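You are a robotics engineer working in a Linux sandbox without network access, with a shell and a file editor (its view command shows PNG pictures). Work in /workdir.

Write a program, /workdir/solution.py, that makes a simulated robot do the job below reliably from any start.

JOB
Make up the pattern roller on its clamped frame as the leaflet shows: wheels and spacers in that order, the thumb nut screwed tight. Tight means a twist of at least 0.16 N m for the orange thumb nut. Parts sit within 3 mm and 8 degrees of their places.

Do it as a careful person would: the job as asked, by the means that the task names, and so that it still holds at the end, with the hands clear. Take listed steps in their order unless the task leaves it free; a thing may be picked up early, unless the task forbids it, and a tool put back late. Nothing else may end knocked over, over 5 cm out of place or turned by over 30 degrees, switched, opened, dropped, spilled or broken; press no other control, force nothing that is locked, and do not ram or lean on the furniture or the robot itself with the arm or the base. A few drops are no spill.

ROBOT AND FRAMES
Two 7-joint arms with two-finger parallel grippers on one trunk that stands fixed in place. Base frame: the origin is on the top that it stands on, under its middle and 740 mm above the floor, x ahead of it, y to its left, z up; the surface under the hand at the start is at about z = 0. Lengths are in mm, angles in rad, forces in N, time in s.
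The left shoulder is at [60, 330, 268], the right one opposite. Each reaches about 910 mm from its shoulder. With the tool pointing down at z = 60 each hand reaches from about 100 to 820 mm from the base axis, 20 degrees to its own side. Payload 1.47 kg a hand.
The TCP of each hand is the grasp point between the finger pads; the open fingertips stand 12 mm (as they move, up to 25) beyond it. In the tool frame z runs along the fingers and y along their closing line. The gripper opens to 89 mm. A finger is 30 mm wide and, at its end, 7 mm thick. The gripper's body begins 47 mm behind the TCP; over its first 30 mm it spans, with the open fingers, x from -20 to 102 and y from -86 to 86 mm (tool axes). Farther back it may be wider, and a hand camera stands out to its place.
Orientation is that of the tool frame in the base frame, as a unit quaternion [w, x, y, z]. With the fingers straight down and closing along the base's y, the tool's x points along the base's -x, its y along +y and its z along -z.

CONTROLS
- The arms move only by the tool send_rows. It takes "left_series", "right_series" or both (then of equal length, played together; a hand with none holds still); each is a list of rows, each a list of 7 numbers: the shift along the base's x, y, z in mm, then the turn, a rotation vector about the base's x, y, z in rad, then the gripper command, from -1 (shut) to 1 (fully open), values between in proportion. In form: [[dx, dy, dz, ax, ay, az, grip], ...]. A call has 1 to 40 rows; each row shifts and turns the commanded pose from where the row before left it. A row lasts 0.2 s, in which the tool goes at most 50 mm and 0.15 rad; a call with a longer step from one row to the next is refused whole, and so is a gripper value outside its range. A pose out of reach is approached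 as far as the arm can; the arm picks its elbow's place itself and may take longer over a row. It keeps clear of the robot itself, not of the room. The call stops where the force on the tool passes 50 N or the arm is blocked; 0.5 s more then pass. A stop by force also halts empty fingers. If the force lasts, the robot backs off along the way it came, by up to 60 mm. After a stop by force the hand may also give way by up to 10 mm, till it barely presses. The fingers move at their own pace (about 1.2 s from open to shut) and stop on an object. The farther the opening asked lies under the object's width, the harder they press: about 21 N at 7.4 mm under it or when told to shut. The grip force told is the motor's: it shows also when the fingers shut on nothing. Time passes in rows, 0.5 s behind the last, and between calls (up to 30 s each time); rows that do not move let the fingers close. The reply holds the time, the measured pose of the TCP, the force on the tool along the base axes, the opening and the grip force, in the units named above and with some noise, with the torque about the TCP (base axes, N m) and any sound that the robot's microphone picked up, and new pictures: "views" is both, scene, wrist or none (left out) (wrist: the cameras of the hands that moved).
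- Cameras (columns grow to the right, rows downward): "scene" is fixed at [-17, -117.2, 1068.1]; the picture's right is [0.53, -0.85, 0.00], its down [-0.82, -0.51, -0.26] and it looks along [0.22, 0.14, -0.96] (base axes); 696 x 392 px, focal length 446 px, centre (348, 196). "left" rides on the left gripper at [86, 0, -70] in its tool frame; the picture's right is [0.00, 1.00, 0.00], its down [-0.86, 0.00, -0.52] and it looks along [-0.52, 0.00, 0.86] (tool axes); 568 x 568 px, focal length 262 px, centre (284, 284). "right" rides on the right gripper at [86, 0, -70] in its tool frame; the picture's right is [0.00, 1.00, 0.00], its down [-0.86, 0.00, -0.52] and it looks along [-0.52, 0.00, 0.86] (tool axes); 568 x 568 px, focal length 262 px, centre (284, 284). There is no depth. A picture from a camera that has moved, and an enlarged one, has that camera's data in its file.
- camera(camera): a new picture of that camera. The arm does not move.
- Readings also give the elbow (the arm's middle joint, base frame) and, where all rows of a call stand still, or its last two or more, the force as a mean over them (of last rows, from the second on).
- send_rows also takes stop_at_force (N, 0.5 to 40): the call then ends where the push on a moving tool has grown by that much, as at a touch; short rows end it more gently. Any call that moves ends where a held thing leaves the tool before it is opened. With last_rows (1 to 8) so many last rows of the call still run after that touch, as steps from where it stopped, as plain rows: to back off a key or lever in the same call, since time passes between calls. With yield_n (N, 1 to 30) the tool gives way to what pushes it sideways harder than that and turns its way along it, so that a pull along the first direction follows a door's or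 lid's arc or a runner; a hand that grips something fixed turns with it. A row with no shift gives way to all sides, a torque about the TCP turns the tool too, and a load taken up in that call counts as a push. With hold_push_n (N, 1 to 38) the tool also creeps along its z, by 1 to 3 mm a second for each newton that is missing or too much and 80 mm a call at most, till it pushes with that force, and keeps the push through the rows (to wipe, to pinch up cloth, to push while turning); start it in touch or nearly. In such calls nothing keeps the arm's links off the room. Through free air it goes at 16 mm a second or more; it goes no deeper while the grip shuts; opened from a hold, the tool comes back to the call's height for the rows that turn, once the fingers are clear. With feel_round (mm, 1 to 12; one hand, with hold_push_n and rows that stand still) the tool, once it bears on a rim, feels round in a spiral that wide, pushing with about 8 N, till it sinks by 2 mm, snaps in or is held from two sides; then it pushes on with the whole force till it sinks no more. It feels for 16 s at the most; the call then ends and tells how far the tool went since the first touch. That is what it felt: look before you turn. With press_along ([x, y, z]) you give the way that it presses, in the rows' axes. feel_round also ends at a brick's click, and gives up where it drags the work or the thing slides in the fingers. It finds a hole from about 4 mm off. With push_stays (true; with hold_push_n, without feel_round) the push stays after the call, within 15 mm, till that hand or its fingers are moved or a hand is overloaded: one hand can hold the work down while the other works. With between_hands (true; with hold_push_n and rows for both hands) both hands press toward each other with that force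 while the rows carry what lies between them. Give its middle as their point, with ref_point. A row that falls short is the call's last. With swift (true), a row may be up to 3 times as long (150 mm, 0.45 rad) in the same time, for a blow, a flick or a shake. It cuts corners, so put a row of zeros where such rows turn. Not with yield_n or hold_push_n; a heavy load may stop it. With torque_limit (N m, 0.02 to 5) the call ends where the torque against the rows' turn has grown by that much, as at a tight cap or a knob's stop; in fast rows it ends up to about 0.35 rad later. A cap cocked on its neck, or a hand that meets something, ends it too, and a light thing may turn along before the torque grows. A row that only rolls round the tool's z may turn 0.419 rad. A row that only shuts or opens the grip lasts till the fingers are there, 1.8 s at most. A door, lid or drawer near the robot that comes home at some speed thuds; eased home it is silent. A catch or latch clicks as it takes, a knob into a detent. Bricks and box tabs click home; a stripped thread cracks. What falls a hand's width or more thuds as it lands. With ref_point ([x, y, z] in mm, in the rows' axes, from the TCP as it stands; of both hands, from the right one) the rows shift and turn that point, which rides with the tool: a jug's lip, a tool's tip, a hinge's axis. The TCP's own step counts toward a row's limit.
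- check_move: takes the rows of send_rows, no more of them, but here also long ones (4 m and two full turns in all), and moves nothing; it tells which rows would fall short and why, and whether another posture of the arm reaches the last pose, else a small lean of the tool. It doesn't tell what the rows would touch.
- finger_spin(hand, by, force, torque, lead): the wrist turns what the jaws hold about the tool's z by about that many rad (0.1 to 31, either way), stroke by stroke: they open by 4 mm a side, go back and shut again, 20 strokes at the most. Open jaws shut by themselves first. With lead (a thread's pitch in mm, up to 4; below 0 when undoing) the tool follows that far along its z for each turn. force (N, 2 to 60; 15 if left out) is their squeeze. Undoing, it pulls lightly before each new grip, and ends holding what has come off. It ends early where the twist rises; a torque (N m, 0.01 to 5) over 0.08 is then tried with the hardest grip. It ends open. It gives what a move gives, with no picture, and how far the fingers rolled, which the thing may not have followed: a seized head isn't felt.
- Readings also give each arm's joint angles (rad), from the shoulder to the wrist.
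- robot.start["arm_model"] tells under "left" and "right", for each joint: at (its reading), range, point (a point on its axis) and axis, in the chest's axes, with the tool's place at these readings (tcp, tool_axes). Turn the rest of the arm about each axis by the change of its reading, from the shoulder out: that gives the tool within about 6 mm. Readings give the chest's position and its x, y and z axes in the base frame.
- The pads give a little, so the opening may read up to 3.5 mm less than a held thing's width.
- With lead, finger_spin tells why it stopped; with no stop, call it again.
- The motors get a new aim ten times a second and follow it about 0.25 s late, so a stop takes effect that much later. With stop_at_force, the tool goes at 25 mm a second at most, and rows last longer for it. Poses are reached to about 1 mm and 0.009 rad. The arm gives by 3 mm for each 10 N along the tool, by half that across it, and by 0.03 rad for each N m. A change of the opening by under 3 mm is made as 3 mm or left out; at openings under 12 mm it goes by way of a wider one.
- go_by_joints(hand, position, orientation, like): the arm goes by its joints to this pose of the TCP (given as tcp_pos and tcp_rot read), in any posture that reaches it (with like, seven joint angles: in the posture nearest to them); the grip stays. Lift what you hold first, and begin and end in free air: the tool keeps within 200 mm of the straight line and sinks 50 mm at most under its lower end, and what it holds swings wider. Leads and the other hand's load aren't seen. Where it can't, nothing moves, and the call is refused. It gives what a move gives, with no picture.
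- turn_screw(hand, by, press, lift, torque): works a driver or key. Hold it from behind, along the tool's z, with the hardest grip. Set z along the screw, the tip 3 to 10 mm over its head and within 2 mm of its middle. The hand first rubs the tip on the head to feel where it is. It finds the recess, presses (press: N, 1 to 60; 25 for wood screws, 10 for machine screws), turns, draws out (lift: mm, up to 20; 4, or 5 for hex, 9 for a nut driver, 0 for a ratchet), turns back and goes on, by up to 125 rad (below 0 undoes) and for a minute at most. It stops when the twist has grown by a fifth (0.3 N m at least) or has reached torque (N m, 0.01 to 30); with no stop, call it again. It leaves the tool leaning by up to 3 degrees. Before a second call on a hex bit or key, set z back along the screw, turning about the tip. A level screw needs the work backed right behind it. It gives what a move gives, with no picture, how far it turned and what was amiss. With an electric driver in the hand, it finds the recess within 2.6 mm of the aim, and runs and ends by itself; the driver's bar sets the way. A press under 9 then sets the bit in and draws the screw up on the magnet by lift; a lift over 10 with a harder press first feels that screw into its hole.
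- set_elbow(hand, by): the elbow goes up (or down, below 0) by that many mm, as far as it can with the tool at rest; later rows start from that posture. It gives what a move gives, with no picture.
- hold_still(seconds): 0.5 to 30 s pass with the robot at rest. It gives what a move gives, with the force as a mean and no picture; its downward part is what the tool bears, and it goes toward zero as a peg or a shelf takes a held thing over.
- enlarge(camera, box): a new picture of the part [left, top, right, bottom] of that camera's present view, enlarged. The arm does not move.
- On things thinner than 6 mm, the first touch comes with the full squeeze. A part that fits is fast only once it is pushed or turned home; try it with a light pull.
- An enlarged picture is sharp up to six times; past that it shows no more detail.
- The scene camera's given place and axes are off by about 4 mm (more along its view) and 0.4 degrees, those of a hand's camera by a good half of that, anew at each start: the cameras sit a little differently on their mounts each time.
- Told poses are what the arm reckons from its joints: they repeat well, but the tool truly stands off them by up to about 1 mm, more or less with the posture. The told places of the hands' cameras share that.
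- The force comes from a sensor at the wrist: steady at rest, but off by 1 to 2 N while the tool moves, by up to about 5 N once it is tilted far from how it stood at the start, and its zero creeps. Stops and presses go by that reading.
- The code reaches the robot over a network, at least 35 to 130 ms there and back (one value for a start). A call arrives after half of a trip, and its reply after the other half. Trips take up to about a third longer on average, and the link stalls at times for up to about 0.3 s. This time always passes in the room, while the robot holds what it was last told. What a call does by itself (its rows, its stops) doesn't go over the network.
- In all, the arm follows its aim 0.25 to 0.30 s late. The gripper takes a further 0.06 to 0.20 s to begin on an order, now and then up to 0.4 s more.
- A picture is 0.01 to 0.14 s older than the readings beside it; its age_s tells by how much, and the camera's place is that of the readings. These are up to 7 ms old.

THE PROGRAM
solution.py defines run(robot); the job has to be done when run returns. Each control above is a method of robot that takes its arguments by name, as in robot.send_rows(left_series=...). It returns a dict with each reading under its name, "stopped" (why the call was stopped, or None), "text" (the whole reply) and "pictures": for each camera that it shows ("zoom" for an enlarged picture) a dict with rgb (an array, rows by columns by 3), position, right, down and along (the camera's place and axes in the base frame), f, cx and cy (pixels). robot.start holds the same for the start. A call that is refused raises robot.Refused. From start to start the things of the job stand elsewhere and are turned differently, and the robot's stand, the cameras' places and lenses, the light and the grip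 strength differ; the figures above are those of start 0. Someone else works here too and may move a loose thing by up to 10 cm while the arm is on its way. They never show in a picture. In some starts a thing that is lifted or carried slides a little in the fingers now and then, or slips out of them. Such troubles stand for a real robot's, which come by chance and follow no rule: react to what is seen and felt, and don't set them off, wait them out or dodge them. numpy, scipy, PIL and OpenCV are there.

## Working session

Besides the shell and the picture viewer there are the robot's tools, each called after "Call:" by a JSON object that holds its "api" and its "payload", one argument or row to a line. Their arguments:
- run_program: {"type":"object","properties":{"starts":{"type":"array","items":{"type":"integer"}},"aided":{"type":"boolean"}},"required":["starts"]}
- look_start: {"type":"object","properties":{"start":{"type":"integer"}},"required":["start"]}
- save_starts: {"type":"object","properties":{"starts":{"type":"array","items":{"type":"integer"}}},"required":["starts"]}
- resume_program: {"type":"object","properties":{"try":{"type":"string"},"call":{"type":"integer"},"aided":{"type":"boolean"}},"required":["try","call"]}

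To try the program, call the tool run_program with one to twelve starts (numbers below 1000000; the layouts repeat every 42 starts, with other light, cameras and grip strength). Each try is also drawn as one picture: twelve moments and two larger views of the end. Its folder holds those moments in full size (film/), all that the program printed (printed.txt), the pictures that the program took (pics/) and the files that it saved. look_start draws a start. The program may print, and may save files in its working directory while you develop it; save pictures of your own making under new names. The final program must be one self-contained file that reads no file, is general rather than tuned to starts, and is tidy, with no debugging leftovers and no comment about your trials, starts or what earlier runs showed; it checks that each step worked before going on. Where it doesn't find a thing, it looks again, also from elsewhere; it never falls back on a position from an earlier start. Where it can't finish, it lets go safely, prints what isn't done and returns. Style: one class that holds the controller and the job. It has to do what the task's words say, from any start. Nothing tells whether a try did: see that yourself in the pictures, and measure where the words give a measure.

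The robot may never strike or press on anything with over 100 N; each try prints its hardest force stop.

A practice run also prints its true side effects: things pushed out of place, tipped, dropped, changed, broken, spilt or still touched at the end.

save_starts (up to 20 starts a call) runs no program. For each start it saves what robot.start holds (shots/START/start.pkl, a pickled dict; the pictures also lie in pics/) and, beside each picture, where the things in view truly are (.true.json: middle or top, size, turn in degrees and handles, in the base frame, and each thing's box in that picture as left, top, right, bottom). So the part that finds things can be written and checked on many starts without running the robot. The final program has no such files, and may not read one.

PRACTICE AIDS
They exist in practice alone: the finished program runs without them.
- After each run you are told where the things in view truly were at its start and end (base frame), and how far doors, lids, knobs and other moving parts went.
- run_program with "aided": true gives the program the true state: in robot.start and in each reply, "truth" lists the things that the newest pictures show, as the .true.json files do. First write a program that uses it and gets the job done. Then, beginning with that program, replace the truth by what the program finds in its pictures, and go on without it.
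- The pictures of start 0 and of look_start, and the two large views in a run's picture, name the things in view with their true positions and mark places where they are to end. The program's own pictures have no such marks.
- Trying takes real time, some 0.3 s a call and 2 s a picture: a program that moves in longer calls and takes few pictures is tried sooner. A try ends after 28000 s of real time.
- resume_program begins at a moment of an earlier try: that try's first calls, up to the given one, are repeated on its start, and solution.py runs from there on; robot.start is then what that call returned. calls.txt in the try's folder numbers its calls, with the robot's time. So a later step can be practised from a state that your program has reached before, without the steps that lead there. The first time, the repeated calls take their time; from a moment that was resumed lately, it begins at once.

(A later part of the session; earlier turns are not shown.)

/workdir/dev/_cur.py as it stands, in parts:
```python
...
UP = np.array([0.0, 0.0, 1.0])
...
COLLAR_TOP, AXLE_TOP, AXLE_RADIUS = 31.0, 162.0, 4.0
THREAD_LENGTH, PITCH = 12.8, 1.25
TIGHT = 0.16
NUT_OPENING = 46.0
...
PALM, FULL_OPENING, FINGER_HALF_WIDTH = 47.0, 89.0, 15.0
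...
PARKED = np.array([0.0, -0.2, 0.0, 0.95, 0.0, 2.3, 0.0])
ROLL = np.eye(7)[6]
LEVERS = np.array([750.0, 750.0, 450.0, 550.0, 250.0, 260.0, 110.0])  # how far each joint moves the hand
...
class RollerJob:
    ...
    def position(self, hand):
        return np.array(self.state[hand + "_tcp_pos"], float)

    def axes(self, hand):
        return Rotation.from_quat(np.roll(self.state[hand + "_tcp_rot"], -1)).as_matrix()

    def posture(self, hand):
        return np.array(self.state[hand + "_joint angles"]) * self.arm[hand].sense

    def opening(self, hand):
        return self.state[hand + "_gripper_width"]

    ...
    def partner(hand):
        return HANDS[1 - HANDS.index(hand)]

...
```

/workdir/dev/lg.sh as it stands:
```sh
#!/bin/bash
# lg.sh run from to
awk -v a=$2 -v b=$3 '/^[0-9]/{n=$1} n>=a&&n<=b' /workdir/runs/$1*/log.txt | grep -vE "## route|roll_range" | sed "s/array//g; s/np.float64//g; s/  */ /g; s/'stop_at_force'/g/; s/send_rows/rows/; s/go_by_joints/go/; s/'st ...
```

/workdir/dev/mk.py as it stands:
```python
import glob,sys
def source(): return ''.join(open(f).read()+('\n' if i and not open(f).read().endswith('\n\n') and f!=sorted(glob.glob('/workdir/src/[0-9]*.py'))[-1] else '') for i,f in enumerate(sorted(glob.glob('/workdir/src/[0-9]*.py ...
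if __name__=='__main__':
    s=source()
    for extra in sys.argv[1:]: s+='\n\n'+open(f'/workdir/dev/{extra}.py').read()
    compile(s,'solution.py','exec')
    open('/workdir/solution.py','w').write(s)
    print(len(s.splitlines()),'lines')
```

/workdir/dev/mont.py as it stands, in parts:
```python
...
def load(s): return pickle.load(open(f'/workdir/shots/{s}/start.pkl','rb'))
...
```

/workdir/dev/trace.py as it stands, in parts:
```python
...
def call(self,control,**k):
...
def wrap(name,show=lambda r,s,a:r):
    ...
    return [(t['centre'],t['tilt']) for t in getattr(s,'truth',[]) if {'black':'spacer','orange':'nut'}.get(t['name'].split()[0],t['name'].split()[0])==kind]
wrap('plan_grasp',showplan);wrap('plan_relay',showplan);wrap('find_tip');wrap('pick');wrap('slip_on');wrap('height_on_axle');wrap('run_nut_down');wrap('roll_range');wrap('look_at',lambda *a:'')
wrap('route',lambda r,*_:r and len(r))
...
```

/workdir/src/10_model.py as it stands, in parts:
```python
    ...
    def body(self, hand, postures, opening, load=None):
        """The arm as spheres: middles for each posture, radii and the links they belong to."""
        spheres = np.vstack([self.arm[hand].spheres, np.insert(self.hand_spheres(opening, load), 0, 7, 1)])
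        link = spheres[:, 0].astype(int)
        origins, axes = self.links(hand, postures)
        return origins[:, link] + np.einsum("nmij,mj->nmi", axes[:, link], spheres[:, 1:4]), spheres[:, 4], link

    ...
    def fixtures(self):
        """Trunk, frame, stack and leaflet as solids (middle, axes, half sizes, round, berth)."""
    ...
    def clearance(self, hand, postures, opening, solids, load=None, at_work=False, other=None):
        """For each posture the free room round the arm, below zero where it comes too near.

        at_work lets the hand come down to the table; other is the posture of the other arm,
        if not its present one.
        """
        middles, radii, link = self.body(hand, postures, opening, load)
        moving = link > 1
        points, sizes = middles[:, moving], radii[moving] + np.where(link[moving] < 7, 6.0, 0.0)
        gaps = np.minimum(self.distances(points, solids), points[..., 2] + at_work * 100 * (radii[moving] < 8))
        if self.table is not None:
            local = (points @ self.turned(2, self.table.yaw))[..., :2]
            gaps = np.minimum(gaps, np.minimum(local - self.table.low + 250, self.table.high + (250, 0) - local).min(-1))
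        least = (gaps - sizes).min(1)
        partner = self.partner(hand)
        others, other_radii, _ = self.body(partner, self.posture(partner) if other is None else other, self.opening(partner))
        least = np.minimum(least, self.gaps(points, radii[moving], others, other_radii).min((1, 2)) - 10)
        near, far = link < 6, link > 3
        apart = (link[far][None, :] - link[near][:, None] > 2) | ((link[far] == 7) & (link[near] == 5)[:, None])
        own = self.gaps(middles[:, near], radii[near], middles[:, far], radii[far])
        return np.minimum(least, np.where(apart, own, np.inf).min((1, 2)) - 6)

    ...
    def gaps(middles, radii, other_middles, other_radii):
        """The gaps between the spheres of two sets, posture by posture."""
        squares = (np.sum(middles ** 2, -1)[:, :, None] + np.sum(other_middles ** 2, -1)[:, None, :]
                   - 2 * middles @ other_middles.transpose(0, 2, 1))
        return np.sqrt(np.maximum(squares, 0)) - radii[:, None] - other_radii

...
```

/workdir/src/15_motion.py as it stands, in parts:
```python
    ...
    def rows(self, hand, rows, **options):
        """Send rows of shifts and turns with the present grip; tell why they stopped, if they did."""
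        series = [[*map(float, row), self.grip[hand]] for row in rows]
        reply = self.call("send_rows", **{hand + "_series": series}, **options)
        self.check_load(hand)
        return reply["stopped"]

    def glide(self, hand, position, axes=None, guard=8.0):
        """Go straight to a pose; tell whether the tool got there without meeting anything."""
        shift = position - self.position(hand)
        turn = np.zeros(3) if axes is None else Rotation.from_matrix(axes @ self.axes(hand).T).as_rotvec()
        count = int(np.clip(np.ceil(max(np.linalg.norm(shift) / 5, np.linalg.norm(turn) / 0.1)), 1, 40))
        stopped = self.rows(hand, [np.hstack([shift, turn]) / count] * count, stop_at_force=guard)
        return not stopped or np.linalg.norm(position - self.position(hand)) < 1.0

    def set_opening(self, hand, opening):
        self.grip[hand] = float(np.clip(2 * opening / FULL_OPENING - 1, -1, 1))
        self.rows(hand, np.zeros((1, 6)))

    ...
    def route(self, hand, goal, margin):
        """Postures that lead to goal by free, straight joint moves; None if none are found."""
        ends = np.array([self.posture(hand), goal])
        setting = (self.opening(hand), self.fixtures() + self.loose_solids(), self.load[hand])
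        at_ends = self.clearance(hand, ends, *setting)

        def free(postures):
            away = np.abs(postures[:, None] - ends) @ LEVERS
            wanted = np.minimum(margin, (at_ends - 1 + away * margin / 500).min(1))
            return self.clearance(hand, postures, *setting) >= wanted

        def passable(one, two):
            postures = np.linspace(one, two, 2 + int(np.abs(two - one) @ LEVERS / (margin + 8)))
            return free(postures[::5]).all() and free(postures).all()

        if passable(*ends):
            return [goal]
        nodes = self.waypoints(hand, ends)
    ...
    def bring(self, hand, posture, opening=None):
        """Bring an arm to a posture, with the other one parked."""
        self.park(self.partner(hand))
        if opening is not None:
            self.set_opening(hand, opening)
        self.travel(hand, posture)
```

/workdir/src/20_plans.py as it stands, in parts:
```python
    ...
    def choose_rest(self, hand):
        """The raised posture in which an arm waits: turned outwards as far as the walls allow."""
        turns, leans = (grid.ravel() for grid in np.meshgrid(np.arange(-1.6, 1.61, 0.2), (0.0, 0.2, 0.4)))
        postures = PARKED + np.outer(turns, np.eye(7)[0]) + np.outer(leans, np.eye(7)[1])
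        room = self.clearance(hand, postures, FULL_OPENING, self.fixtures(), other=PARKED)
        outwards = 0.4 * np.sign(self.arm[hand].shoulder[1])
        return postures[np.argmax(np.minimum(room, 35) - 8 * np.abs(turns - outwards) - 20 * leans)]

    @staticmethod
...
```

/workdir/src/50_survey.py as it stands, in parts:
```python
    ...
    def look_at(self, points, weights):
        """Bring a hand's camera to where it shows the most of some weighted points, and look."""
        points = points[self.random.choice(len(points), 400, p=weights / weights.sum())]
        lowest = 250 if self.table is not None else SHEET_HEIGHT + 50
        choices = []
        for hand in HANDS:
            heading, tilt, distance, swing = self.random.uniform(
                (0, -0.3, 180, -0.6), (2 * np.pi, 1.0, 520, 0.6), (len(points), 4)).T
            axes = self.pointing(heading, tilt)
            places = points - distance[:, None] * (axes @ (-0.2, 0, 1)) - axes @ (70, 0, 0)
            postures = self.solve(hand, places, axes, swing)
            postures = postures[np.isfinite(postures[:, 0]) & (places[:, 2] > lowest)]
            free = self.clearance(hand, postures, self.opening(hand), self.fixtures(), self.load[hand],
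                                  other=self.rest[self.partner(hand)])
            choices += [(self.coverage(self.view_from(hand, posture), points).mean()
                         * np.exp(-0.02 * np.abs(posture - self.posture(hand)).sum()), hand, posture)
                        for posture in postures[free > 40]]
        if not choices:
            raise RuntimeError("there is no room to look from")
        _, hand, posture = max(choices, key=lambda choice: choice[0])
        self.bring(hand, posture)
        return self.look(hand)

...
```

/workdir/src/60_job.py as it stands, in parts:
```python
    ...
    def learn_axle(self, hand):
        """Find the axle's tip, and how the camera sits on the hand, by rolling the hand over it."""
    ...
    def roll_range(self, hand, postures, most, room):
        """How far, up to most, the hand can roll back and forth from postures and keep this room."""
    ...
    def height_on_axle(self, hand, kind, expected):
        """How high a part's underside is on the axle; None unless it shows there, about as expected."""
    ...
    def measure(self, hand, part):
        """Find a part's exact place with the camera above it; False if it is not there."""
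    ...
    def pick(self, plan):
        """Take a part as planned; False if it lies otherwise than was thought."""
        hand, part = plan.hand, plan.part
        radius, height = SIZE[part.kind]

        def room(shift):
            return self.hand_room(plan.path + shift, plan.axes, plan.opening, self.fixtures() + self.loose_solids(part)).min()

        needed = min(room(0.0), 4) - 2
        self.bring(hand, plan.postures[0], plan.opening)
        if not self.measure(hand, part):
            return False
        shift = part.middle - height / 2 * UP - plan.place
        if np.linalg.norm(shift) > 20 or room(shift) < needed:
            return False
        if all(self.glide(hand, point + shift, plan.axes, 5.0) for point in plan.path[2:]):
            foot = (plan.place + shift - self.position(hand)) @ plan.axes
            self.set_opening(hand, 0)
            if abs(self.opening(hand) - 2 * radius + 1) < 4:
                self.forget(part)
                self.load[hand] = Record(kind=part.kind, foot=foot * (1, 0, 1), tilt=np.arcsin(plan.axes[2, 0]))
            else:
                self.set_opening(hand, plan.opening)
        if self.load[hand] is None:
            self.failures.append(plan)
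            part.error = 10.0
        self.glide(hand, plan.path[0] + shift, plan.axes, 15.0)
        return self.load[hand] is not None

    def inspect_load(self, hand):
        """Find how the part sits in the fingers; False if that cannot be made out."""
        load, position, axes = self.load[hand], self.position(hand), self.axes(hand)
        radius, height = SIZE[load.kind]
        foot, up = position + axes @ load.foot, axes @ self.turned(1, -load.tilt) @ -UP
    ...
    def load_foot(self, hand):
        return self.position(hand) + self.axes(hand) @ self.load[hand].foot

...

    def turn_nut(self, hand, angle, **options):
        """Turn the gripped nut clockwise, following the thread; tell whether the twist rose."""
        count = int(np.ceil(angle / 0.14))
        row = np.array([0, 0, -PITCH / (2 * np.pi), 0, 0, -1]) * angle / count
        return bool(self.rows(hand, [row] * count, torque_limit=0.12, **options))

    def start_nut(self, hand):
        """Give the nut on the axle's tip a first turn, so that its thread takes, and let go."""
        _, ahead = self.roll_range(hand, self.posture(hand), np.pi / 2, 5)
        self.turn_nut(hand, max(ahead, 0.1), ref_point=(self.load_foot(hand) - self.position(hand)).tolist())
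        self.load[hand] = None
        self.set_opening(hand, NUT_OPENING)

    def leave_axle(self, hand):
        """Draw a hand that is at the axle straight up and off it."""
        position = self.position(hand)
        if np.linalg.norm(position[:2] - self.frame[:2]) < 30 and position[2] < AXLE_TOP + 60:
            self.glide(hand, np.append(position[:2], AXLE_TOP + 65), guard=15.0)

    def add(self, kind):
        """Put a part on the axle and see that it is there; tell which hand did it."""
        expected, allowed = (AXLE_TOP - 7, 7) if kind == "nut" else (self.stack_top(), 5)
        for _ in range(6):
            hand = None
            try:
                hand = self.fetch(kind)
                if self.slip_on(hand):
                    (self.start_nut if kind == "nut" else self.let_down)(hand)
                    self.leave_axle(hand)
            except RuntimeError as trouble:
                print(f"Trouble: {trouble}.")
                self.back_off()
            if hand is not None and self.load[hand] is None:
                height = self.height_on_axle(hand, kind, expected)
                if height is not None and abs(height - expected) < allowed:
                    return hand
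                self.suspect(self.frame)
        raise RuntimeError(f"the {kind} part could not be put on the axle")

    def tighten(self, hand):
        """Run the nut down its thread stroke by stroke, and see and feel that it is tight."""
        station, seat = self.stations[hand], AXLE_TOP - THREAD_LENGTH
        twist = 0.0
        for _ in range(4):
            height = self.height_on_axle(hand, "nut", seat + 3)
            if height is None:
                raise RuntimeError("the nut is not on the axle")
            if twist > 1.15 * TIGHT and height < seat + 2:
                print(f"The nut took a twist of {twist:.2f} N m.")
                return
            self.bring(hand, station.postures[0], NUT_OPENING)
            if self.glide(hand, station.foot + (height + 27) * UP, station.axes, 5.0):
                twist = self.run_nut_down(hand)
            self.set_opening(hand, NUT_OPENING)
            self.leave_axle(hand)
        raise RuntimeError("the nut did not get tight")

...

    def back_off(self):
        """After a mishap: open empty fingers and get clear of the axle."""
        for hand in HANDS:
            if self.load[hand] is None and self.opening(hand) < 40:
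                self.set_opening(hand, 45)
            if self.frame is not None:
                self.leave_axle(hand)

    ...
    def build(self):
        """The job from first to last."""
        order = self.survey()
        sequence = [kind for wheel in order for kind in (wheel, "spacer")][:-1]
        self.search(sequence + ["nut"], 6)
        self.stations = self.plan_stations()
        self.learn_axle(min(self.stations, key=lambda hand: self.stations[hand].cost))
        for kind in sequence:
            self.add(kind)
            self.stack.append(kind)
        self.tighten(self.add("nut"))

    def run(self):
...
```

```bash
cd /workdir; dev/lg.sh 017 535 572 200; grep -l finger_spin runs/*/log.txt; grep -A14 "'by': 31" runs/01[0-6]*/log.txt | cut -c1-260
```

```text
535 854.0 rows r {g: 10.0} [0.02 0.3 0. 2.5 ] -> [207.5 231.3 182.3] F [-0.2, -0.1, -0.1] Tz 0.01 w 45.6 0.1 {'right hand out of reach, approached as far as the arm can': 'row 17 (row 17: the arm woul
536 855.4 rows r {} [0. 0. 0. 0.] -> [214.3 228.8 183.6] F [6.5, -5.7, 2.3] Tz 0.01 w 30.8 27.3 
537 858.3 rows r {'torque_limit': 0.12} [ 0. 0. -0.31 -1.57] -> [213.5 230.7 183.2] F [6.7, -0.7, 0.2] Tz 0.04 w 30.8 27.5 
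538 860.0 rows r {} [0. 0. 0. 0.] -> [213.4 230.7 183.2] F [-0.1, 0.2, 0.2] Tz 0.01 w 46.4 0.0 
539 864.0 rows r {g: 10.0} [0.52 0.5 0. 2.47] -> [207.7 231.2 182.8] F [0.1, 0.2, -0.1] Tz 0.01 w 46.4 0.0 {'right hand out of reach, approached as far as the arm can': 'row 17 (row 17: the arm would 
540 865.3 rows r {} [0. 0. 0. 0.] -> [214.5 229. 183.9] F [6.7, -5.0, 2.3] Tz -0.03 w 30.8 28.1 
541 868.3 rows r {'torque_limit': 0.12} [ 0. 0. -0.31 -1.57] -> [213.7 230.8 183.6] F [6.3, -1.9, 1.7] Tz 0.04 w 30.8 28.3 
542 870.0 rows r {} [0. 0. 0. 0.] -> [213.7 230.9 183.5] F [-0.5, 0.1, 0.3] Tz 0.01 w 46.4 0.1 
543 873.9 rows r {g: 10.0} [0.22 0.3 0. 2.5 ] -> [208.2 231.5 182.5] F [0.0, 0.2, -0.4] Tz 0.01 w 46.4 0.0 {'right hand out of reach, approached as far as the arm can': 'row 17 (row 17: the arm would 
544 875.3 rows r {} [0. 0. 0. 0.] -> [214.4 228.9 183.4] F [6.4, -3.8, 1.2] Tz -0.01 w 30.8 27.6 
545 878.3 rows r {'torque_limit': 0.12} [ 0. 0. -0.31 -1.57] -> [213.1 230.5 183.1] F [-0.2, -0.2, 0.0] Tz -0.11 w 30.4 28.2 { row 12 (right hand): the torque grew by the amount asked; the commanded p
546 879.5 rows r {} [ 0. 0. 0. -0.02] -> [213.2 230.6 183.1] F [-2.0, 0.9, 0.3] Tz 0.15 w 30.4 27.7 
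547 880.7 rows r {} [ 0. 0. 0. -0.02] -> [213.3 230.7 183.1] F [-2.5, 1.6, 0.0] Tz 0.12 w 30.4 27.6 
548 881.9 rows r {} [ 0. 0. 0. -0.02] -> [213.3 230.7 183.1] F [-2.3, 1.7, 0.2] Tz 0.16 w 30.4 27.7 
549 883.0 rows r {} [ 0. 0. 0. -0.02] -> [213.3 230.7 183.1] F [-0.5, 1.8, -0.2] Tz 0.15 w 30.4 28.5 
550 884.2 rows r {} [ 0. 0. 0. -0.02] -> [213.4 230.7 183.1] F [-2.5, 1.3, -0.4] Tz 0.16 w 30.4 27.7 
551 885.4 rows r {} [ 0. 0. 0. -0.02] -> [213.4 230.8 183.1] F [-1.4, 1.1, -0.1] Tz 0.15 w 30.4 27.8 
552 886.6 rows r {} [ 0. 0. 0. -0.02] -> [213.5 230.7 183.1] F [-0.5, 0.4, -0.1] Tz 0.16 w 30.4 27.5 
553 887.8 rows r {} [ 0. 0. 0. -0.02] -> [213.5 230.8 183.1] F [0.2, 0.8, -0.4] Tz 0.2 w 30.4 28.2 
554 889.0 rows r {} [ 0. 0. 0. -0.02] -> [213.5 230.8 183.1] F [0.1, 0.8, 0.1] Tz 0.2 w 30.4 27.8 
555 890.2 rows r {} [ 0. 0. 0. -0.02] -> [213.5 230.8 183.1] F [0.5, 0.5, -0.3] Tz 0.19 w 30.4 28.2 
556 891.4 rows r {} [ 0. 0. 0. -0.02] -> [213.5 230.8 183.1] F [0.3, -0.2, 0.0] Tz 0.19 w 30.4 27.5 
557 892.6 rows r {} [ 0. 0. 0. -0.02] -> [213.5 230.8 183.1] F [0.5, -0.3, -0.2] Tz 0.21 w 30.4 27.6 
558 893.8 rows r {} [ 0. 0. 0. -0.02] -> [213.5 230.9 183.2] F [0.1, -0.5, 0.0] Tz 0.22 w 30.4 27.9 
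559 895.0 rows r {} [ 0. 0. 0. -0.02] -> [213.5 230.9 183.2] F [0.2, -0.5, -0.3] Tz 0.24 w 30.4 27.9 
560 896.2 rows r {} [ 0. 0. 0. -0.02] -> [213.4 230.9 183.2] F [1.1, 3.4, -0.2] Tz 0.28 w 30.4 28.1 
## run_nut_down ['right'] 0.27 0.2s
561 897.4 rows r {} [0. 0. 0. 0.] -> [213.4 230.9 183.2] F [-0.1, -0.1, -0.1] Tz 0.01 w 46.4 0.0 
562 899.8 rows r {g: 15.0} [ 0. 0. 43.8 0. ] -> [213.8 230.1 227.7] F [-0.2, 0.4, -0.5] Tz 0.02 w 46.4 0.0 
563 902.6 go r {} 0.09 -> [209.1 126.3 282.5] F [0.8, -0.5, 0.2] Tz -0.01 w 46.4 0.1 
564 904.2 go r {} 0.06 -> [214.4 231.7 226.5] F [0.1, 0.1, 0.1] Tz 0.02 w 46.4 0.1 
565 905.2 go r {} 0.07 -> [214.2 231.7 276.9] F [-0.2, 0.4, 0.2] Tz 0.01 w 46.4 0.1 
566 906.2 go r {} 0.08 -> [214. 231. 227.] F [0.1, 0.4, -0.5] Tz 0.02 w 46.4 0.0 
567 enlarge {'camera': 'right', 'box': [236, 239, 333, 335]} {'5.86 times; it has an f, cx and cy of its own': ''}
## find_part ['nut'] (([213.61, 231.64, 150.22]), ([0., 0., 1.]), 0.68, 'guess', ([213.92, 231.2 , 152.2 ]), [([215.0, 230.0, 157.0], 0)]) 0.3s
## height_on_axle ['right', 'nut'] 150.22076467853447 0.4s
568 908.0 go r {} 0.0 -> [411.6 90.1 351.4] F [-0.2, 0.6, 0.1] Tz 0.01 w 46.4 0.0 
569 910.0 go r {} 0.17 -> [ 493.4 -119.3 465.6] F [0.1, 0.2, 0.0] Tz 0.02 w 46.4 0.2 
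570 911.4 go r {} 0.27 -> [ 446.6 -321.2 560.6] F [0.3, 0.5, 0.1] Tz 0.02 w 46.4 0.1 
571 913.4 go r {} 0.0 -> [ 384.2 -395.9 598.7] F [0.0, 0.3, 0.3] Tz 0.01 w 46.4 0.1 
572 914.6 go r {} 0.03 -> [ 307.4 -434.1 630. ] F [-0.5, 0.6, 0.0] Tz 0.02 w 46.4 0.0 
runs/015_start1/log.txt
runs/016_start1/log.txt
runs/018_start33/log.txt
runs/016_start1/log.txt:201 515.7 finger_spin r {'by': 31, 'lead': 1.25, 'torque': 0.22}   -> [314.6 222.6 177. ] F [-0.2, 0.5, -0.4] Tz 0.01 w 45.6 0.1 {'stopped': 'the twist at the wrist rose to the torque asked for', 'fingers rolled': 12.252, 'strokes': 7}
runs/016_start1/log.txt-202 enlarge {'camera': 'right', 'box': [209, 271, 362, 424]}
runs/016_start1/log.txt-    [{'name': 'orange thumb nut', 'centre': [315.0, 223.0, 157.0], 'size': [31.0, 31.0, 16.0], 'yaw': 158.0, 'tilt': 0, 'foot_top_z': [149.0, 165.0]}] [ 0.82  0.55  0.42  1.49 -0.25  1.16  0.03]
runs/016_start1/log.txt-t: 515.7
runs/016_start1/log.txt-left_tcp_pos: [307.1, 434.0, 630.4]
runs/016_start1/log.txt-left_tcp_rot: [-0.009, 0.979, 0.198, 0.046]
runs/016_start1/log.txt-left_force: [-0.5, 0.0, 0.2]
runs/016_start1/log.txt-left_mean force: [-0.53, -0.03, 0.23]
runs/016_start1/log.txt-left_ft_torque: [0.0, -0.09, 0.0]
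runs/016_start1/log.txt-left_gripper_width: 71.6
runs/016_start1/log.txt-left_grip_force: 0.1
runs/016_start1/log.txt-left_joint angles: [-0.367, -0.202, -0.023, 0.953, -0.003, 2.297, 0.007]
runs/016_start1/log.txt-left_elbow: [53.0, 328.0, 565.9]
runs/016_start1/log.txt-right_tcp_pos: [314.6, 222.6, 177.0]
runs/016_start1/log.txt-right_tcp_rot: [0.006, 0.808, 0.589, 0.004]
```

```bash
cd /workdir; python3 - <<'EOF'
import re
def sub(f,a,b):
    s=open(f).read(); assert s.count(a)==1,(f,a,s.count(a)); open(f,'w').write(s.replace(a,b))
sub('src/10_model.py','''        others, other_radii, _ = self.body(partner, self.posture(partner) if other is None else other, self.opening(partner))
        least = np.minimum(least, self.gaps(points, radii[moving], others, other_radii).min((1, 2)) - 10)
''','''        others, other_radii, other_link = self.body(partner, self.posture(partner) if other is None else other, FULL_OPENING)
        other_radii = other_radii + np.where(other_link == 0, 30.0, 15.0)
        least = np.minimum(least, self.gaps(points, radii[moving], others, other_radii).min((1, 2)))
''')
sub('src/10_model.py','''np.where(apart, own, np.inf).min((1, 2)) - 6)''','''np.where(apart, own, np.inf).min((1, 2)) - 14)''')
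sub('src/15_motion.py','''        return not stopped or np.linalg.norm(position - self.position(hand)) < 1.0
''','''        turned = axes is None or Rotation.from_matrix(axes @ self.axes(hand).T).magnitude() < 0.05
        return turned and np.linalg.norm(position - self.position(hand)) < (1.0 if stopped else 3.0)
''')
sub('src/15_motion.py','''        at_ends = self.clearance(hand, ends, *setting)

        def free(postures):
            away = np.abs(postures[:, None] - ends) @ LEVERS
            wanted = np.minimum(margin, (at_ends - 1 + away * margin / 500).min(1))
''','''        at_ends = self.clearance(hand, ends, *setting)

        def free(postures):
            away = np.maximum(np.abs(postures[:, None] - ends) @ LEVERS - 150, 0)
            wanted = np.minimum(margin, (at_ends - 2 + away * margin / 400).min(1))
''')
sub('src/20_plans.py','''        """The raised posture in which an arm waits: turned outwards as far as the walls allow."""
        turns, leans = (grid.ravel() for grid in np.meshgrid(np.arange(-1.6, 1.61, 0.2), (0.0, 0.2, 0.4)))
        postures = PARKED + np.outer(turns, np.eye(7)[0]) + np.outer(leans, np.eye(7)[1])
        room = self.clearance(hand, postures, FULL_OPENING, self.fixtures(), other=PARKED)
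        outwards = 0.4 * np.sign(self.arm[hand].shoulder[1])
        return postures[np.argmax(np.minimum(room, 35) - 8 * np.abs(turns - outwards) - 20 * leans)]
''','''        """The raised posture in which an arm waits: turned outwards, off the walls and the axle."""
        turns, leans = (grid.ravel() for grid in np.meshgrid(np.arange(-2.0, 2.01, 0.2), (0.0, 0.2, 0.4)))
        postures = PARKED + np.outer(turns, np.eye(7)[0]) + np.outer(leans, np.eye(7)[1])
        room = self.clearance(hand, postures, FULL_OPENING, self.fixtures(), other=PARKED)
        outwards = 0.4 * np.sign(self.arm[hand].shoulder[1])
        merit = np.minimum(room, 28) - 8 * np.abs(turns - outwards) - 20 * leans
        if self.frame is not None:
            middles, radii, link = self.body(hand, postures, FULL_OPENING)
            aside = np.linalg.norm(middles[..., :2] - self.frame[:2], axis=-1) - radii
            merit += 0.3 * np.minimum(aside[:, link == 2].min(1), 140)
        return postures[np.argmax(merit)]
''')
s=open('src/60_job.py').read()
a=s.index('    def turn_nut(');b=s.index('    def leave_axle(')
s=s[:a]+'''    def start_nut(self, hand):
        """Give the nut on the axle's tip a first turn, so that its thread takes, and let go."""
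        _, ahead = self.roll_range(hand, self.posture(hand), 1.0, 5)
        step = np.array([0, 0, -PITCH / (2 * np.pi), 0, 0, -1]) * max(ahead, 0.1) / 8
        self.rows(hand, [step] * 8, torque_limit=0.12, ref_point=(self.load_foot(hand) - self.position(hand)).tolist())
        self.load[hand] = None
        self.set_opening(hand, NUT_OPENING)

'''+s[b:]
a=s.index('    def tighten(');b=s.index('    def back_off(')
s=s[:a]+'''    def tighten(self):
        """Run the nut down its thread, and see and feel that it is tight."""
        hand = max(self.stations, key=self.spinning_room)
        station, seat, twist = self.stations[hand], AXLE_TOP - THREAD_LENGTH, 0.0
        if station.foot is None:
            self.learn_axle(hand)
        for _ in range(5):
            height = self.height_on_axle(hand, "nut", seat + 3)
            if height is None:
                raise RuntimeError("the nut is not on the axle")
            if twist > 1.2 * TIGHT and height < seat + 2.5:
                print(f"The nut took a twist of {twist:.2f} N m.")
                return
            self.bring(hand, station.postures[0], NUT_OPENING)
            if self.glide(hand, station.foot + (height + 27) * UP, station.axes, 5.0):
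                twist = self.feel_twist(hand) if self.spin_nut(hand) else 0.0
            self.set_opening(hand, NUT_OPENING)
            self.leave_axle(hand)
        raise RuntimeError("the nut did not get tight")

    def spinning_room(self, hand):
        """The least room, up to what is ample, that a hand has while it rolls over the axle."""
        station = self.stations[hand]
        rolls = np.linspace(min(station.postures[1, 6], -0.3), 2.8, 25) - station.postures[1, 6]
        room = self.clearance(hand, station.postures[1] + np.outer(rolls, ROLL), NUT_OPENING, self.fixtures())
        return min(room.min(), 8) - station.cost

    def spin_nut(self, hand):
        """Spin the nut between the open fingers down the thread; tell whether something stopped it."""
        left = 2 * np.pi * (THREAD_LENGTH - 3) / PITCH
        for _ in range(12):
            reply = self.call("finger_spin", hand=hand, by=float(np.clip(left, 1, 31)), lead=PITCH, torque=1.4 * TIGHT)
            left -= reply["fingers rolled"]
            if reply["stopped"] or left < 1:
                break
        return bool(reply["stopped"])

    def feel_twist(self, hand):
        """Grip the nut and urge it on in small steps; tell the twist that it withstands."""
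        unloaded, twist = self.state[hand + "_ft_torque"][2], 0.0
        self.set_opening(hand, 0)
        for _ in range(20):
            if twist < 1.4 * TIGHT:
                self.rows(hand, [(0, 0, 0, 0, 0, -0.02), np.zeros(6), np.zeros(6)])
                twist = max(twist, self.state[hand + "_ft_torque"][2] - unloaded)
        return twist

'''+s[b:]
s=s.replace('''        self.tighten(self.add("nut"))''','''        self.add("nut")
        self.tighten()''')
s=s.replace('''        """Put a part on the axle and see that it is there; tell which hand did it."""''','''        """Put a part on the axle and see that it is there."""''').replace('''abs(height - expected) < allowed:
                    return hand''','''abs(height - expected) < allowed:
                    return''')
s=s.replace('''        self.bring(hand, plan.postures[0], plan.opening)
        if not self.measure(hand, part):
            return False
        shift = part.middle - height / 2 * UP - plan.place
        if np.linalg.norm(shift) > 20 or room(shift) < needed:
            return False
''','''        self.failures.append(plan)
        self.bring(hand, plan.postures[0], plan.opening)
        self.failures.pop()
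        if not self.measure(hand, part):
            return False
        shift = part.middle - height / 2 * UP - plan.place
        if np.linalg.norm(shift) > 20 or room(shift) < needed:
            return False
''')
open('src/60_job.py','w').write(s)
sub('dev/trace.py',"wrap('run_nut_down')","wrap('spin_nut');wrap('feel_twist');wrap('spinning_room')")
EOF
cd dev; python3 t2.py 2>&1 | cut -c1-260
```

```text
0 l0.1 r0.0 | blue:l2.6c23 spacer:r2.6c22 nut:l2.4c5(t-0.1,l0.00) 10
1 l0.3 r0.0 | spacer:l2.6c19 3
2 l0.0 r0.5 | spacer:l1.3c13=>l1.6c6 2
3 l0.0 r0.0 | nut:r2.5c21 3
4 l0.0 r0.0 | green:l2.5c22 2
5 l0.3 r0.0 | red:l2.6c22 spacer:r3.0c5(t-0.2,l-0.03)=>r4.5c1(t-0.3,l0.00) 8
6 l0.0 r0.1 | green:l1.1c13(t-0.5,l0.00) blue:l3.0c27 14
7 l0.2 r0.0 | green:r0.7c15(t-0.2,l0.00) 9
8 l0.3 r0.0 | nut:l2.6c22 2
9 l0.0 r0.0 | green:l0.7c33(t-0.3,l0.00) spacer:l1.5c33(t0.7,l-0.01) spacer:l2.6c2 nut:r2.4c2=>l0.9c12(t-0.3,l0.00) 10
10 l0.0 r0.5 | spacer:r1.7c8(t-0.5,l0.00) 6
11 l0.1 r0.0 | spacer:r1.9c3=>r3.7c-1 spacer:r1.2c34(t-0.5,l0.00) 5
12 l0.0 r0.6 | green:r2.6c20 spacer:l2.0c3=>l1.4c8(t-0.1,l-0.04) spacer:l1.0c10(t-0.3,l0.00) yellow:l0.8c10(t0.4,l0.00) 18
13 l0.9 q7=-2.1 ###....................+# r0.0 | green:l2.3c11 yellow:r0.4c11=>r2.4c2 9
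14 l0.1 r0.0 | green:l0.7c33(t-0.3,l0.00) spacer:l0.5c33(t-0.1,l0.00) spacer:r0.5c9=>r2.6c2 spacer:r0.8c8=>r3.7c-1 10
15 l0.0 r0.2 | green:r2.5c23 yellow:l1.5c5=>l2.6c2 nut:r3.5c7(t-0.2,l0.00) 14
16 l0.0 r0.0 | spacer:l1.2c34(t0.5,l0.00) spacer:r1.3c7(t-0.2,l0.00) 8
17 l0.4 r0.0 | green:l2.3c31 red:r2.9c17 yellow:l2.6c12 nut:r1.7c5(t0.4,l-0.00) 11
18 l0.0 r0.3 | blue:r2.6c27 2
19 l0.0 r0.0 | green:l2.2c17 red:r2.6c21 spacer:l2.4c14 spacer:l1.6c10(t-0.2,l0.00) 7
20 l0.3 r0.0 | green:r2.6c2 spacer:r2.3c15 2
21 l0.0 r0.1 | spacer:l2.8c2 nut:r2.7c21 3
22 l0.0 r0.0 | spacer:l1.2c34(t0.5,l0.00) spacer:r1.7c9(t-0.4,l0.00) 8
23 l0.0 r0.3 | 1
24 l0.1 r0.0 | blue:l0.9c34(t-0.4,l0.00) nut:r0.4c11=>l0.5c10(t-0.1,l0.00) 8
25 l0.0 r0.1 | red:r1.1c25(t-0.5,l0.02) blue:r2.7c34 5
26 l0.0 r0.0 | spacer:r1.1c9(t-0.2,l0.00) yellow:l2.5c23 nut:r2.9c20 8
27 l0.0 r0.1 | spacer:r0.7c12(t-0.3,l0.00) 6
28 l0.9 q7=-2.2 ###....................+# r0.0 | green:r0.4c20(t0.1,l0.00) spacer:r2.4c33 nut:r0.7c13(t-0.2,l0.00) 18
29 l0.0 r0.1 | red:l1.2c12(t-0.4,l0.00) nut:r2.3c27 12
30 l0.1 r0.0 | blue:l0.4c34(t-0.0,l0.00) nut:r0.6c10(t-0.2,l0.00) 12
31 l0.0 r0.0 | spacer:l2.6c21 3
32 l0.0 r0.1 | nut:l0.6c13(t0.2,l0.00) 9
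33 l0.5 r0.0 q7=-2.7 .......+................. | spacer:l1.5c16(t-0.5,l0.00) red:l1.6c6(t-0.5,l0.00) yellow:l2.6c25 20
34 l0.0 r0.1 | blue:l2.4c27 nut:r1.6c14(t-0.5,l0.00) 14
35 l0.0 r0.0 | red:r2.6c17 3
36 l0.0 r0.1 | spacer:r0.8c12(t-0.3,l0.00) red:l1.4c8(t-0.4,l0.00) spacer:l1.4c12(t-0.2,l0.00) nut:l3.7c-0 31
37 r0.0 q7=2.0 ..+##++######++###+.++##+ | green:l0.4c34(t0.0,l0.00) red:r2.4c34 blue:r0.9c14(t0.4,l0.00) 14
38 l0.1 r0.0 | blue:l0.6c34(t-0.2,l0.00) yellow:l0.5c11(t-0.1,l0.00) 12
39 l0.0 r0.0 | spacer:l0.9c10(t-0.1,l0.00) yellow:l1.2c12(t0.4,l0.04) nut:r2.7c20 13
40 l1.0 q7=-2.5 ......................+.. r0.0 q7=-2.6 ......++................. | spacer:l2.3c34 spacer:r1.8c8(t0.7,l0.00) 8
41 l0.0 r0.3 | 1
```

```bash
cd /workdir; python3 - <<'EOF'
def sub(f,a,b):
    s=open(f).read(); assert s.count(a)==1,(f,a,s.count(a)); open(f,'w').write(s.replace(a,b))
sub('src/60_job.py','''        room = self.clearance(hand, station.postures[1] + np.outer(rolls, ROLL), NUT_OPENING, self.fixtures())
''','''        room = self.clearance(hand, station.postures[1] + np.outer(rolls, ROLL), NUT_OPENING, self.fixtures(),
                              other=self.rest[self.partner(hand)])
''')
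EOF
python3 dev/mk.py trace
```

```text
1465 lines
```

Call:
{"api": "run_program", "payload": {
  "starts": [37,28,12,5],
  "aided": true
}}

```text
start 37: the program ran to its end; ended at 15 s after 11 calls; force stops 0; side effects: none; picture: runs/020_start37/film.png
truly, at the start (base frame, mm): green leaf wheel middle [244.0, 574.0, 10.0], turned 112.0 degrees; black spacer middle [290.0, 329.0, 6.0], turned -77.0 degrees; red star wheel middle [190.0, -197.0, 10.0], turned -107.0 degrees; black spacer middle [323.0, 224.0, 6.0], turned 27.0 degrees; blue stripe wheel middle [192.0, 432.0, 10.0], turned 158.0 degrees; black spacer middle [195.0, -15.0, 6.0], turned 92.0 degrees; yellow dot wheel middle [255.0, 208.0, 10.0], turned -138.0 degrees; orange thumb nut middle [245.0, 67.0, 8.0], turned -175.0 degrees; leaflet middle [483.0, 257.0, 133.0], turned -85.0 degrees
truly, at the end (base frame, mm): green leaf wheel middle [244.0, 574.0, 10.0], turned 112.0 degrees; black spacer middle [290.0, 329.0, 6.0], turned -77.0 degrees; red star wheel middle [190.0, -197.0, 10.0], turned -107.0 degrees; black spacer middle [323.0, 224.0, 6.0], turned 27.0 degrees; blue stripe wheel middle [192.0, 432.0, 10.0], turned 158.0 degrees; black spacer middle [195.0, -15.0, 6.0], turned 92.0 degrees; yellow dot wheel middle [255.0, 208.0, 10.0], turned -138.0 degrees; orange thumb nut middle [245.0, 67.0, 8.0], turned -175.0 degrees
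Not done: there is no room to look from.  The axle holds nothing; the nut is not known to be tight.

start 28: the program ran to its end; ended at 12 s after 9 calls; force stops 0; side effects: none; picture: runs/020_start28/film.png
truly, at the start (base frame, mm): green leaf wheel middle [56.0, 189.0, 10.0], turned 47.0 degrees; red star wheel middle [76.0, -83.0, 10.0], turned -173.0 degrees; black spacer middle [188.0, 273.0, 6.0], turned -140.0 degrees; blue stripe wheel middle [237.0, 149.0, 10.0], turned 43.0 degrees; black spacer middle [135.0, -179.0, 6.0], turned 13.0 degrees; yellow dot wheel middle [261.0, 277.0, 10.0], turned -8.0 degrees; orange thumb nut middle [235.0, 55.0, 8.0], turned -1.0 degrees; leaflet middle [487.0, 206.0, 133.0], turned -82.0 degrees
truly, at the end (base frame, mm): green leaf wheel middle [56.0, 189.0, 10.0], turned 47.0 degrees; black spacer middle [169.0, 504.0, 6.0], turned -173.0 degrees; red star wheel middle [76.0, -83.0, 10.0], turned -173.0 degrees; black spacer middle [188.0, 273.0, 6.0], turned -140.0 degrees; blue stripe wheel middle [237.0, 149.0, 10.0], turned 43.0 degrees; black spacer middle [135.0, -179.0, 6.0], turned 13.0 degrees; yellow dot wheel middle [261.0, 277.0, 10.0], turned -8.0 degrees; orange thumb nut middle [235.0, 55.0, 8.0], turned -1.0 degrees
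Not done: there is no room to look from.  The axle holds nothing; the nut is not known to be tight.

start 12: the program ran to its end; ended at 10 s after 7 calls; force stops 0; side effects: none; picture: runs/020_start12/film.png
truly, at the start (base frame, mm): green leaf wheel middle [90.0, -189.0, 10.0], turned 56.0 degrees; black spacer middle [168.0, -112.0, 6.0], turned 103.0 degrees; red star wheel middle [347.0, -122.0, 10.0], turned -154.0 degrees; black spacer middle [82.0, -53.0, 6.0], turned 50.0 degrees; blue stripe wheel middle [6.0, 121.0, 10.0], turned 102.0 degrees; black spacer middle [423.0, -369.0, 6.0], turned -94.0 degrees; yellow dot wheel middle [117.0, 8.0, 10.0], turned -100.0 degrees; orange thumb nut middle [303.0, -418.0, 8.0], turned -7.0 degrees; leaflet middle [467.0, 21.0, 133.0], turned -55.0 degrees
truly, at the end (base frame, mm): green leaf wheel middle [90.0, -189.0, 10.0], turned 56.0 degrees; black spacer middle [168.0, -112.0, 6.0], turned 103.0 degrees; red star wheel middle [347.0, -122.0, 10.0], turned -154.0 degrees; black spacer middle [82.0, -53.0, 6.0], turned 50.0 degrees; blue stripe wheel middle [6.0, 121.0, 10.0], turned 102.0 degrees; black spacer middle [423.0, -369.0, 6.0], turned -94.0 degrees; yellow dot wheel middle [117.0, 8.0, 10.0], turned -100.0 degrees; orange thumb nut middle [303.0, -418.0, 8.0], turned -7.0 degrees
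Not done: there is no room to look from.  The axle holds nothing; the nut is not known to be tight.

start 5: the program ran to its end; ended at 10 s after 7 calls; force stops 0; side effects: none; picture: runs/020_start5/film.png
truly, at the start (base frame, mm): green leaf wheel middle [335.0, 510.0, 10.0], turned 115.0 degrees; black spacer middle [357.0, 426.0, 6.0], turned -31.0 degrees; red star wheel middle [189.0, 274.0, 10.0], turned 78.0 degrees; black spacer middle [273.0, 256.0, 6.0], turned 146.0 degrees; blue stripe wheel middle [567.0, 358.0, 10.0], turned -4.0 degrees; black spacer middle [169.0, -44.0, 6.0], turned 64.0 degrees; yellow dot wheel middle [401.0, 202.0, 10.0], turned -145.0 degrees; orange thumb nut middle [313.0, 95.0, 8.0], turned 98.0 degrees; leaflet middle [585.0, 58.0, 133.0], turned -139.0 degrees
truly, at the end (base frame, mm): green leaf wheel middle [335.0, 510.0, 10.0], turned 115.0 degrees; black spacer middle [357.0, 426.0, 6.0], turned -31.0 degrees; red star wheel middle [189.0, 274.0, 10.0], turned 78.0 degrees; black spacer middle [273.0, 256.0, 6.0], turned 146.0 degrees; blue stripe wheel middle [567.0, 358.0, 10.0], turned -4.0 degrees; black spacer middle [169.0, -44.0, 6.0], turned 64.0 degrees; yellow dot wheel middle [401.0, 202.0, 10.0], turned -145.0 degrees; orange thumb nut middle [313.0, 95.0, 8.0], turned 98.0 degrees
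Not done: there is no room to look from.  The axle holds nothing; the nut is not known to be tight.
```

```bash
cd /workdir; python3 - <<'EOF'
def sub(f,a,b):
    s=open(f).read(); assert s.count(a)==1,(f,a,s.count(a)); open(f,'w').write(s.replace(a,b))
sub('src/10_model.py','''        own = self.gaps(middles[:, near], radii[near], middles[:, far], radii[far])
        return np.minimum(least, np.where(apart, own, np.inf).min((1, 2)) - 14)''','''        own = self.gaps(middles[:, near], radii[near] + 14 * (link[near] < 4), middles[:, far], radii[far])
        return np.minimum(least, np.where(apart, own, np.inf).min((1, 2)))''')
sub('src/50_survey.py','postures[free > 40]','postures[free > 35]')
EOF
python3 dev/mk.py trace
```

```text
1465 lines
```

Call:
{"api": "run_program", "payload": {
  "starts": [37,28,12,5],
  "aided": true
}}

```text
start 37: the program ran to its end; ended at 656 s after 318 calls; force stops 0; side effects: none; picture: runs/021_start37/film.png
truly, at the start (base frame, mm): green leaf wheel middle [244.0, 574.0, 10.0], turned 112.0 degrees; black spacer middle [290.0, 329.0, 6.0], turned -77.0 degrees; red star wheel middle [190.0, -197.0, 10.0], turned -107.0 degrees; black spacer middle [323.0, 224.0, 6.0], turned 27.0 degrees; blue stripe wheel middle [192.0, 432.0, 10.0], turned 158.0 degrees; black spacer middle [195.0, -15.0, 6.0], turned 92.0 degrees; yellow dot wheel middle [255.0, 208.0, 10.0], turned -138.0 degrees; orange thumb nut middle [245.0, 67.0, 8.0], turned -175.0 degrees; leaflet middle [483.0, 257.0, 133.0], turned -85.0 degrees
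truly, at the end (base frame, mm): green leaf wheel middle [165.0, 180.0, 41.0], turned -1.0 degrees; black spacer middle [165.0, 180.0, 89.0], turned -69.0 degrees; red star wheel middle [165.0, 180.0, 73.0], turned -68.0 degrees; black spacer middle [165.0, 180.0, 57.0], turned 49.0 degrees; blue stripe wheel middle [165.0, 180.0, 105.0], turned -67.0 degrees; black spacer middle [165.0, 180.0, 121.0], turned 139.0 degrees; yellow dot wheel middle [165.0, 180.0, 137.0], turned 155.0 degrees; orange thumb nut middle [165.0, 180.0, 157.0], turned -78.0 degrees
The nut took a twist of 0.33 N m.
Done: the axle holds green, spacer, red, spacer, blue, spacer, yellow and the tight nut.

start 28: the program ran to its end; ended at 652 s after 305 calls; force stops 0; side effects: none; picture: runs/021_start28/film.png
truly, at the start (base frame, mm): green leaf wheel middle [56.0, 189.0, 10.0], turned 47.0 degrees; red star wheel middle [76.0, -83.0, 10.0], turned -173.0 degrees; black spacer middle [188.0, 273.0, 6.0], turned -140.0 degrees; blue stripe wheel middle [237.0, 149.0, 10.0], turned 43.0 degrees; black spacer middle [135.0, -179.0, 6.0], turned 13.0 degrees; yellow dot wheel middle [261.0, 277.0, 10.0], turned -8.0 degrees; orange thumb nut middle [235.0, 55.0, 8.0], turned -1.0 degrees; leaflet middle [487.0, 206.0, 133.0], turned -82.0 degrees
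truly, at the end (base frame, mm): green leaf wheel middle [165.0, 180.0, 41.0], turned -176.0 degrees; black spacer middle [165.0, 180.0, 89.0], turned -24.0 degrees; red star wheel middle [165.0, 180.0, 73.0], turned -60.0 degrees; blue stripe wheel middle [165.0, 180.0, 105.0], turned 109.0 degrees; yellow dot wheel middle [165.0, 180.0, 137.0], turned -1.0 degrees; orange thumb nut middle [165.0, 180.0, 157.0], turned 97.0 degrees
The nut took a twist of 0.25 N m.
Done: the axle holds green, spacer, red, spacer, blue, spacer, yellow and the tight nut.

start 12: the program ran to its end; ended at 686 s after 336 calls; force stops 0; side effects: none; picture: runs/021_start12/film.png
truly, at the start (base frame, mm): green leaf wheel middle [90.0, -189.0, 10.0], turned 56.0 degrees; black spacer middle [168.0, -112.0, 6.0], turned 103.0 degrees; red star wheel middle [347.0, -122.0, 10.0], turned -154.0 degrees; black spacer middle [82.0, -53.0, 6.0], turned 50.0 degrees; blue stripe wheel middle [6.0, 121.0, 10.0], turned 102.0 degrees; black spacer middle [423.0, -369.0, 6.0], turned -94.0 degrees; yellow dot wheel middle [117.0, 8.0, 10.0], turned -100.0 degrees; orange thumb nut middle [303.0, -418.0, 8.0], turned -7.0 degrees; leaflet middle [467.0, 21.0, 133.0], turned -55.0 degrees
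truly, at the end (base frame, mm): green leaf wheel middle [202.0, -180.0, 41.0], turned 133.0 degrees; red star wheel middle [202.0, -180.0, 73.0], turned -169.0 degrees; blue stripe wheel middle [201.0, -180.0, 105.0], turned 57.0 degrees; black spacer middle [202.0, -180.0, 121.0], turned -41.0 degrees; yellow dot wheel middle [201.0, -180.0, 137.0], turned -91.0 degrees; orange thumb nut middle [201.0, -180.0, 157.0], turned 98.0 degrees
The nut took a twist of 0.31 N m.
Done: the axle holds green, spacer, red, spacer, blue, spacer, yellow and the tight nut.

start 5: the program ran to its end; ended at 179 s after 103 calls; force stops 0; side effects: none; picture: runs/021_start5/film.png
truly, at the start (base frame, mm): green leaf wheel middle [335.0, 510.0, 10.0], turned 115.0 degrees; black spacer middle [357.0, 426.0, 6.0], turned -31.0 degrees; red star wheel middle [189.0, 274.0, 10.0], turned 78.0 degrees; black spacer middle [273.0, 256.0, 6.0], turned 146.0 degrees; blue stripe wheel middle [567.0, 358.0, 10.0], turned -4.0 degrees; black spacer middle [169.0, -44.0, 6.0], turned 64.0 degrees; yellow dot wheel middle [401.0, 202.0, 10.0], turned -145.0 degrees; orange thumb nut middle [313.0, 95.0, 8.0], turned 98.0 degrees; leaflet middle [585.0, 58.0, 133.0], turned -139.0 degrees
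truly, at the end (base frame, mm): green leaf wheel middle [314.0, 223.0, 41.0], turned -8.0 degrees; black spacer middle [357.0, 426.0, 6.0], turned -31.0 degrees; red star wheel middle [189.0, 274.0, 10.0], turned 78.0 degrees; black spacer middle [-80.0, 139.0, 6.0], turned 114.0 degrees; blue stripe wheel middle [567.0, 358.0, 10.0], turned -4.0 degrees; black spacer middle [169.0, -44.0, 6.0], turned 64.0 degrees; yellow dot wheel middle [401.0, 202.0, 10.0], turned -145.0 degrees; orange thumb nut middle [313.0, 95.0, 8.0], turned 98.0 degrees
Trouble: the right arm found no free way.
Trouble: the right arm found no free way.
Trouble: the right arm found no free way.
Trouble: the right arm found no free way.
Trouble: the right arm found no free way.
Trouble: the right arm found no free way.
Not done: the spacer part could not be put on the axle.  The axle holds green; the nut is not known to be tight.
Trouble while withdrawing: the right arm found no free way.
```

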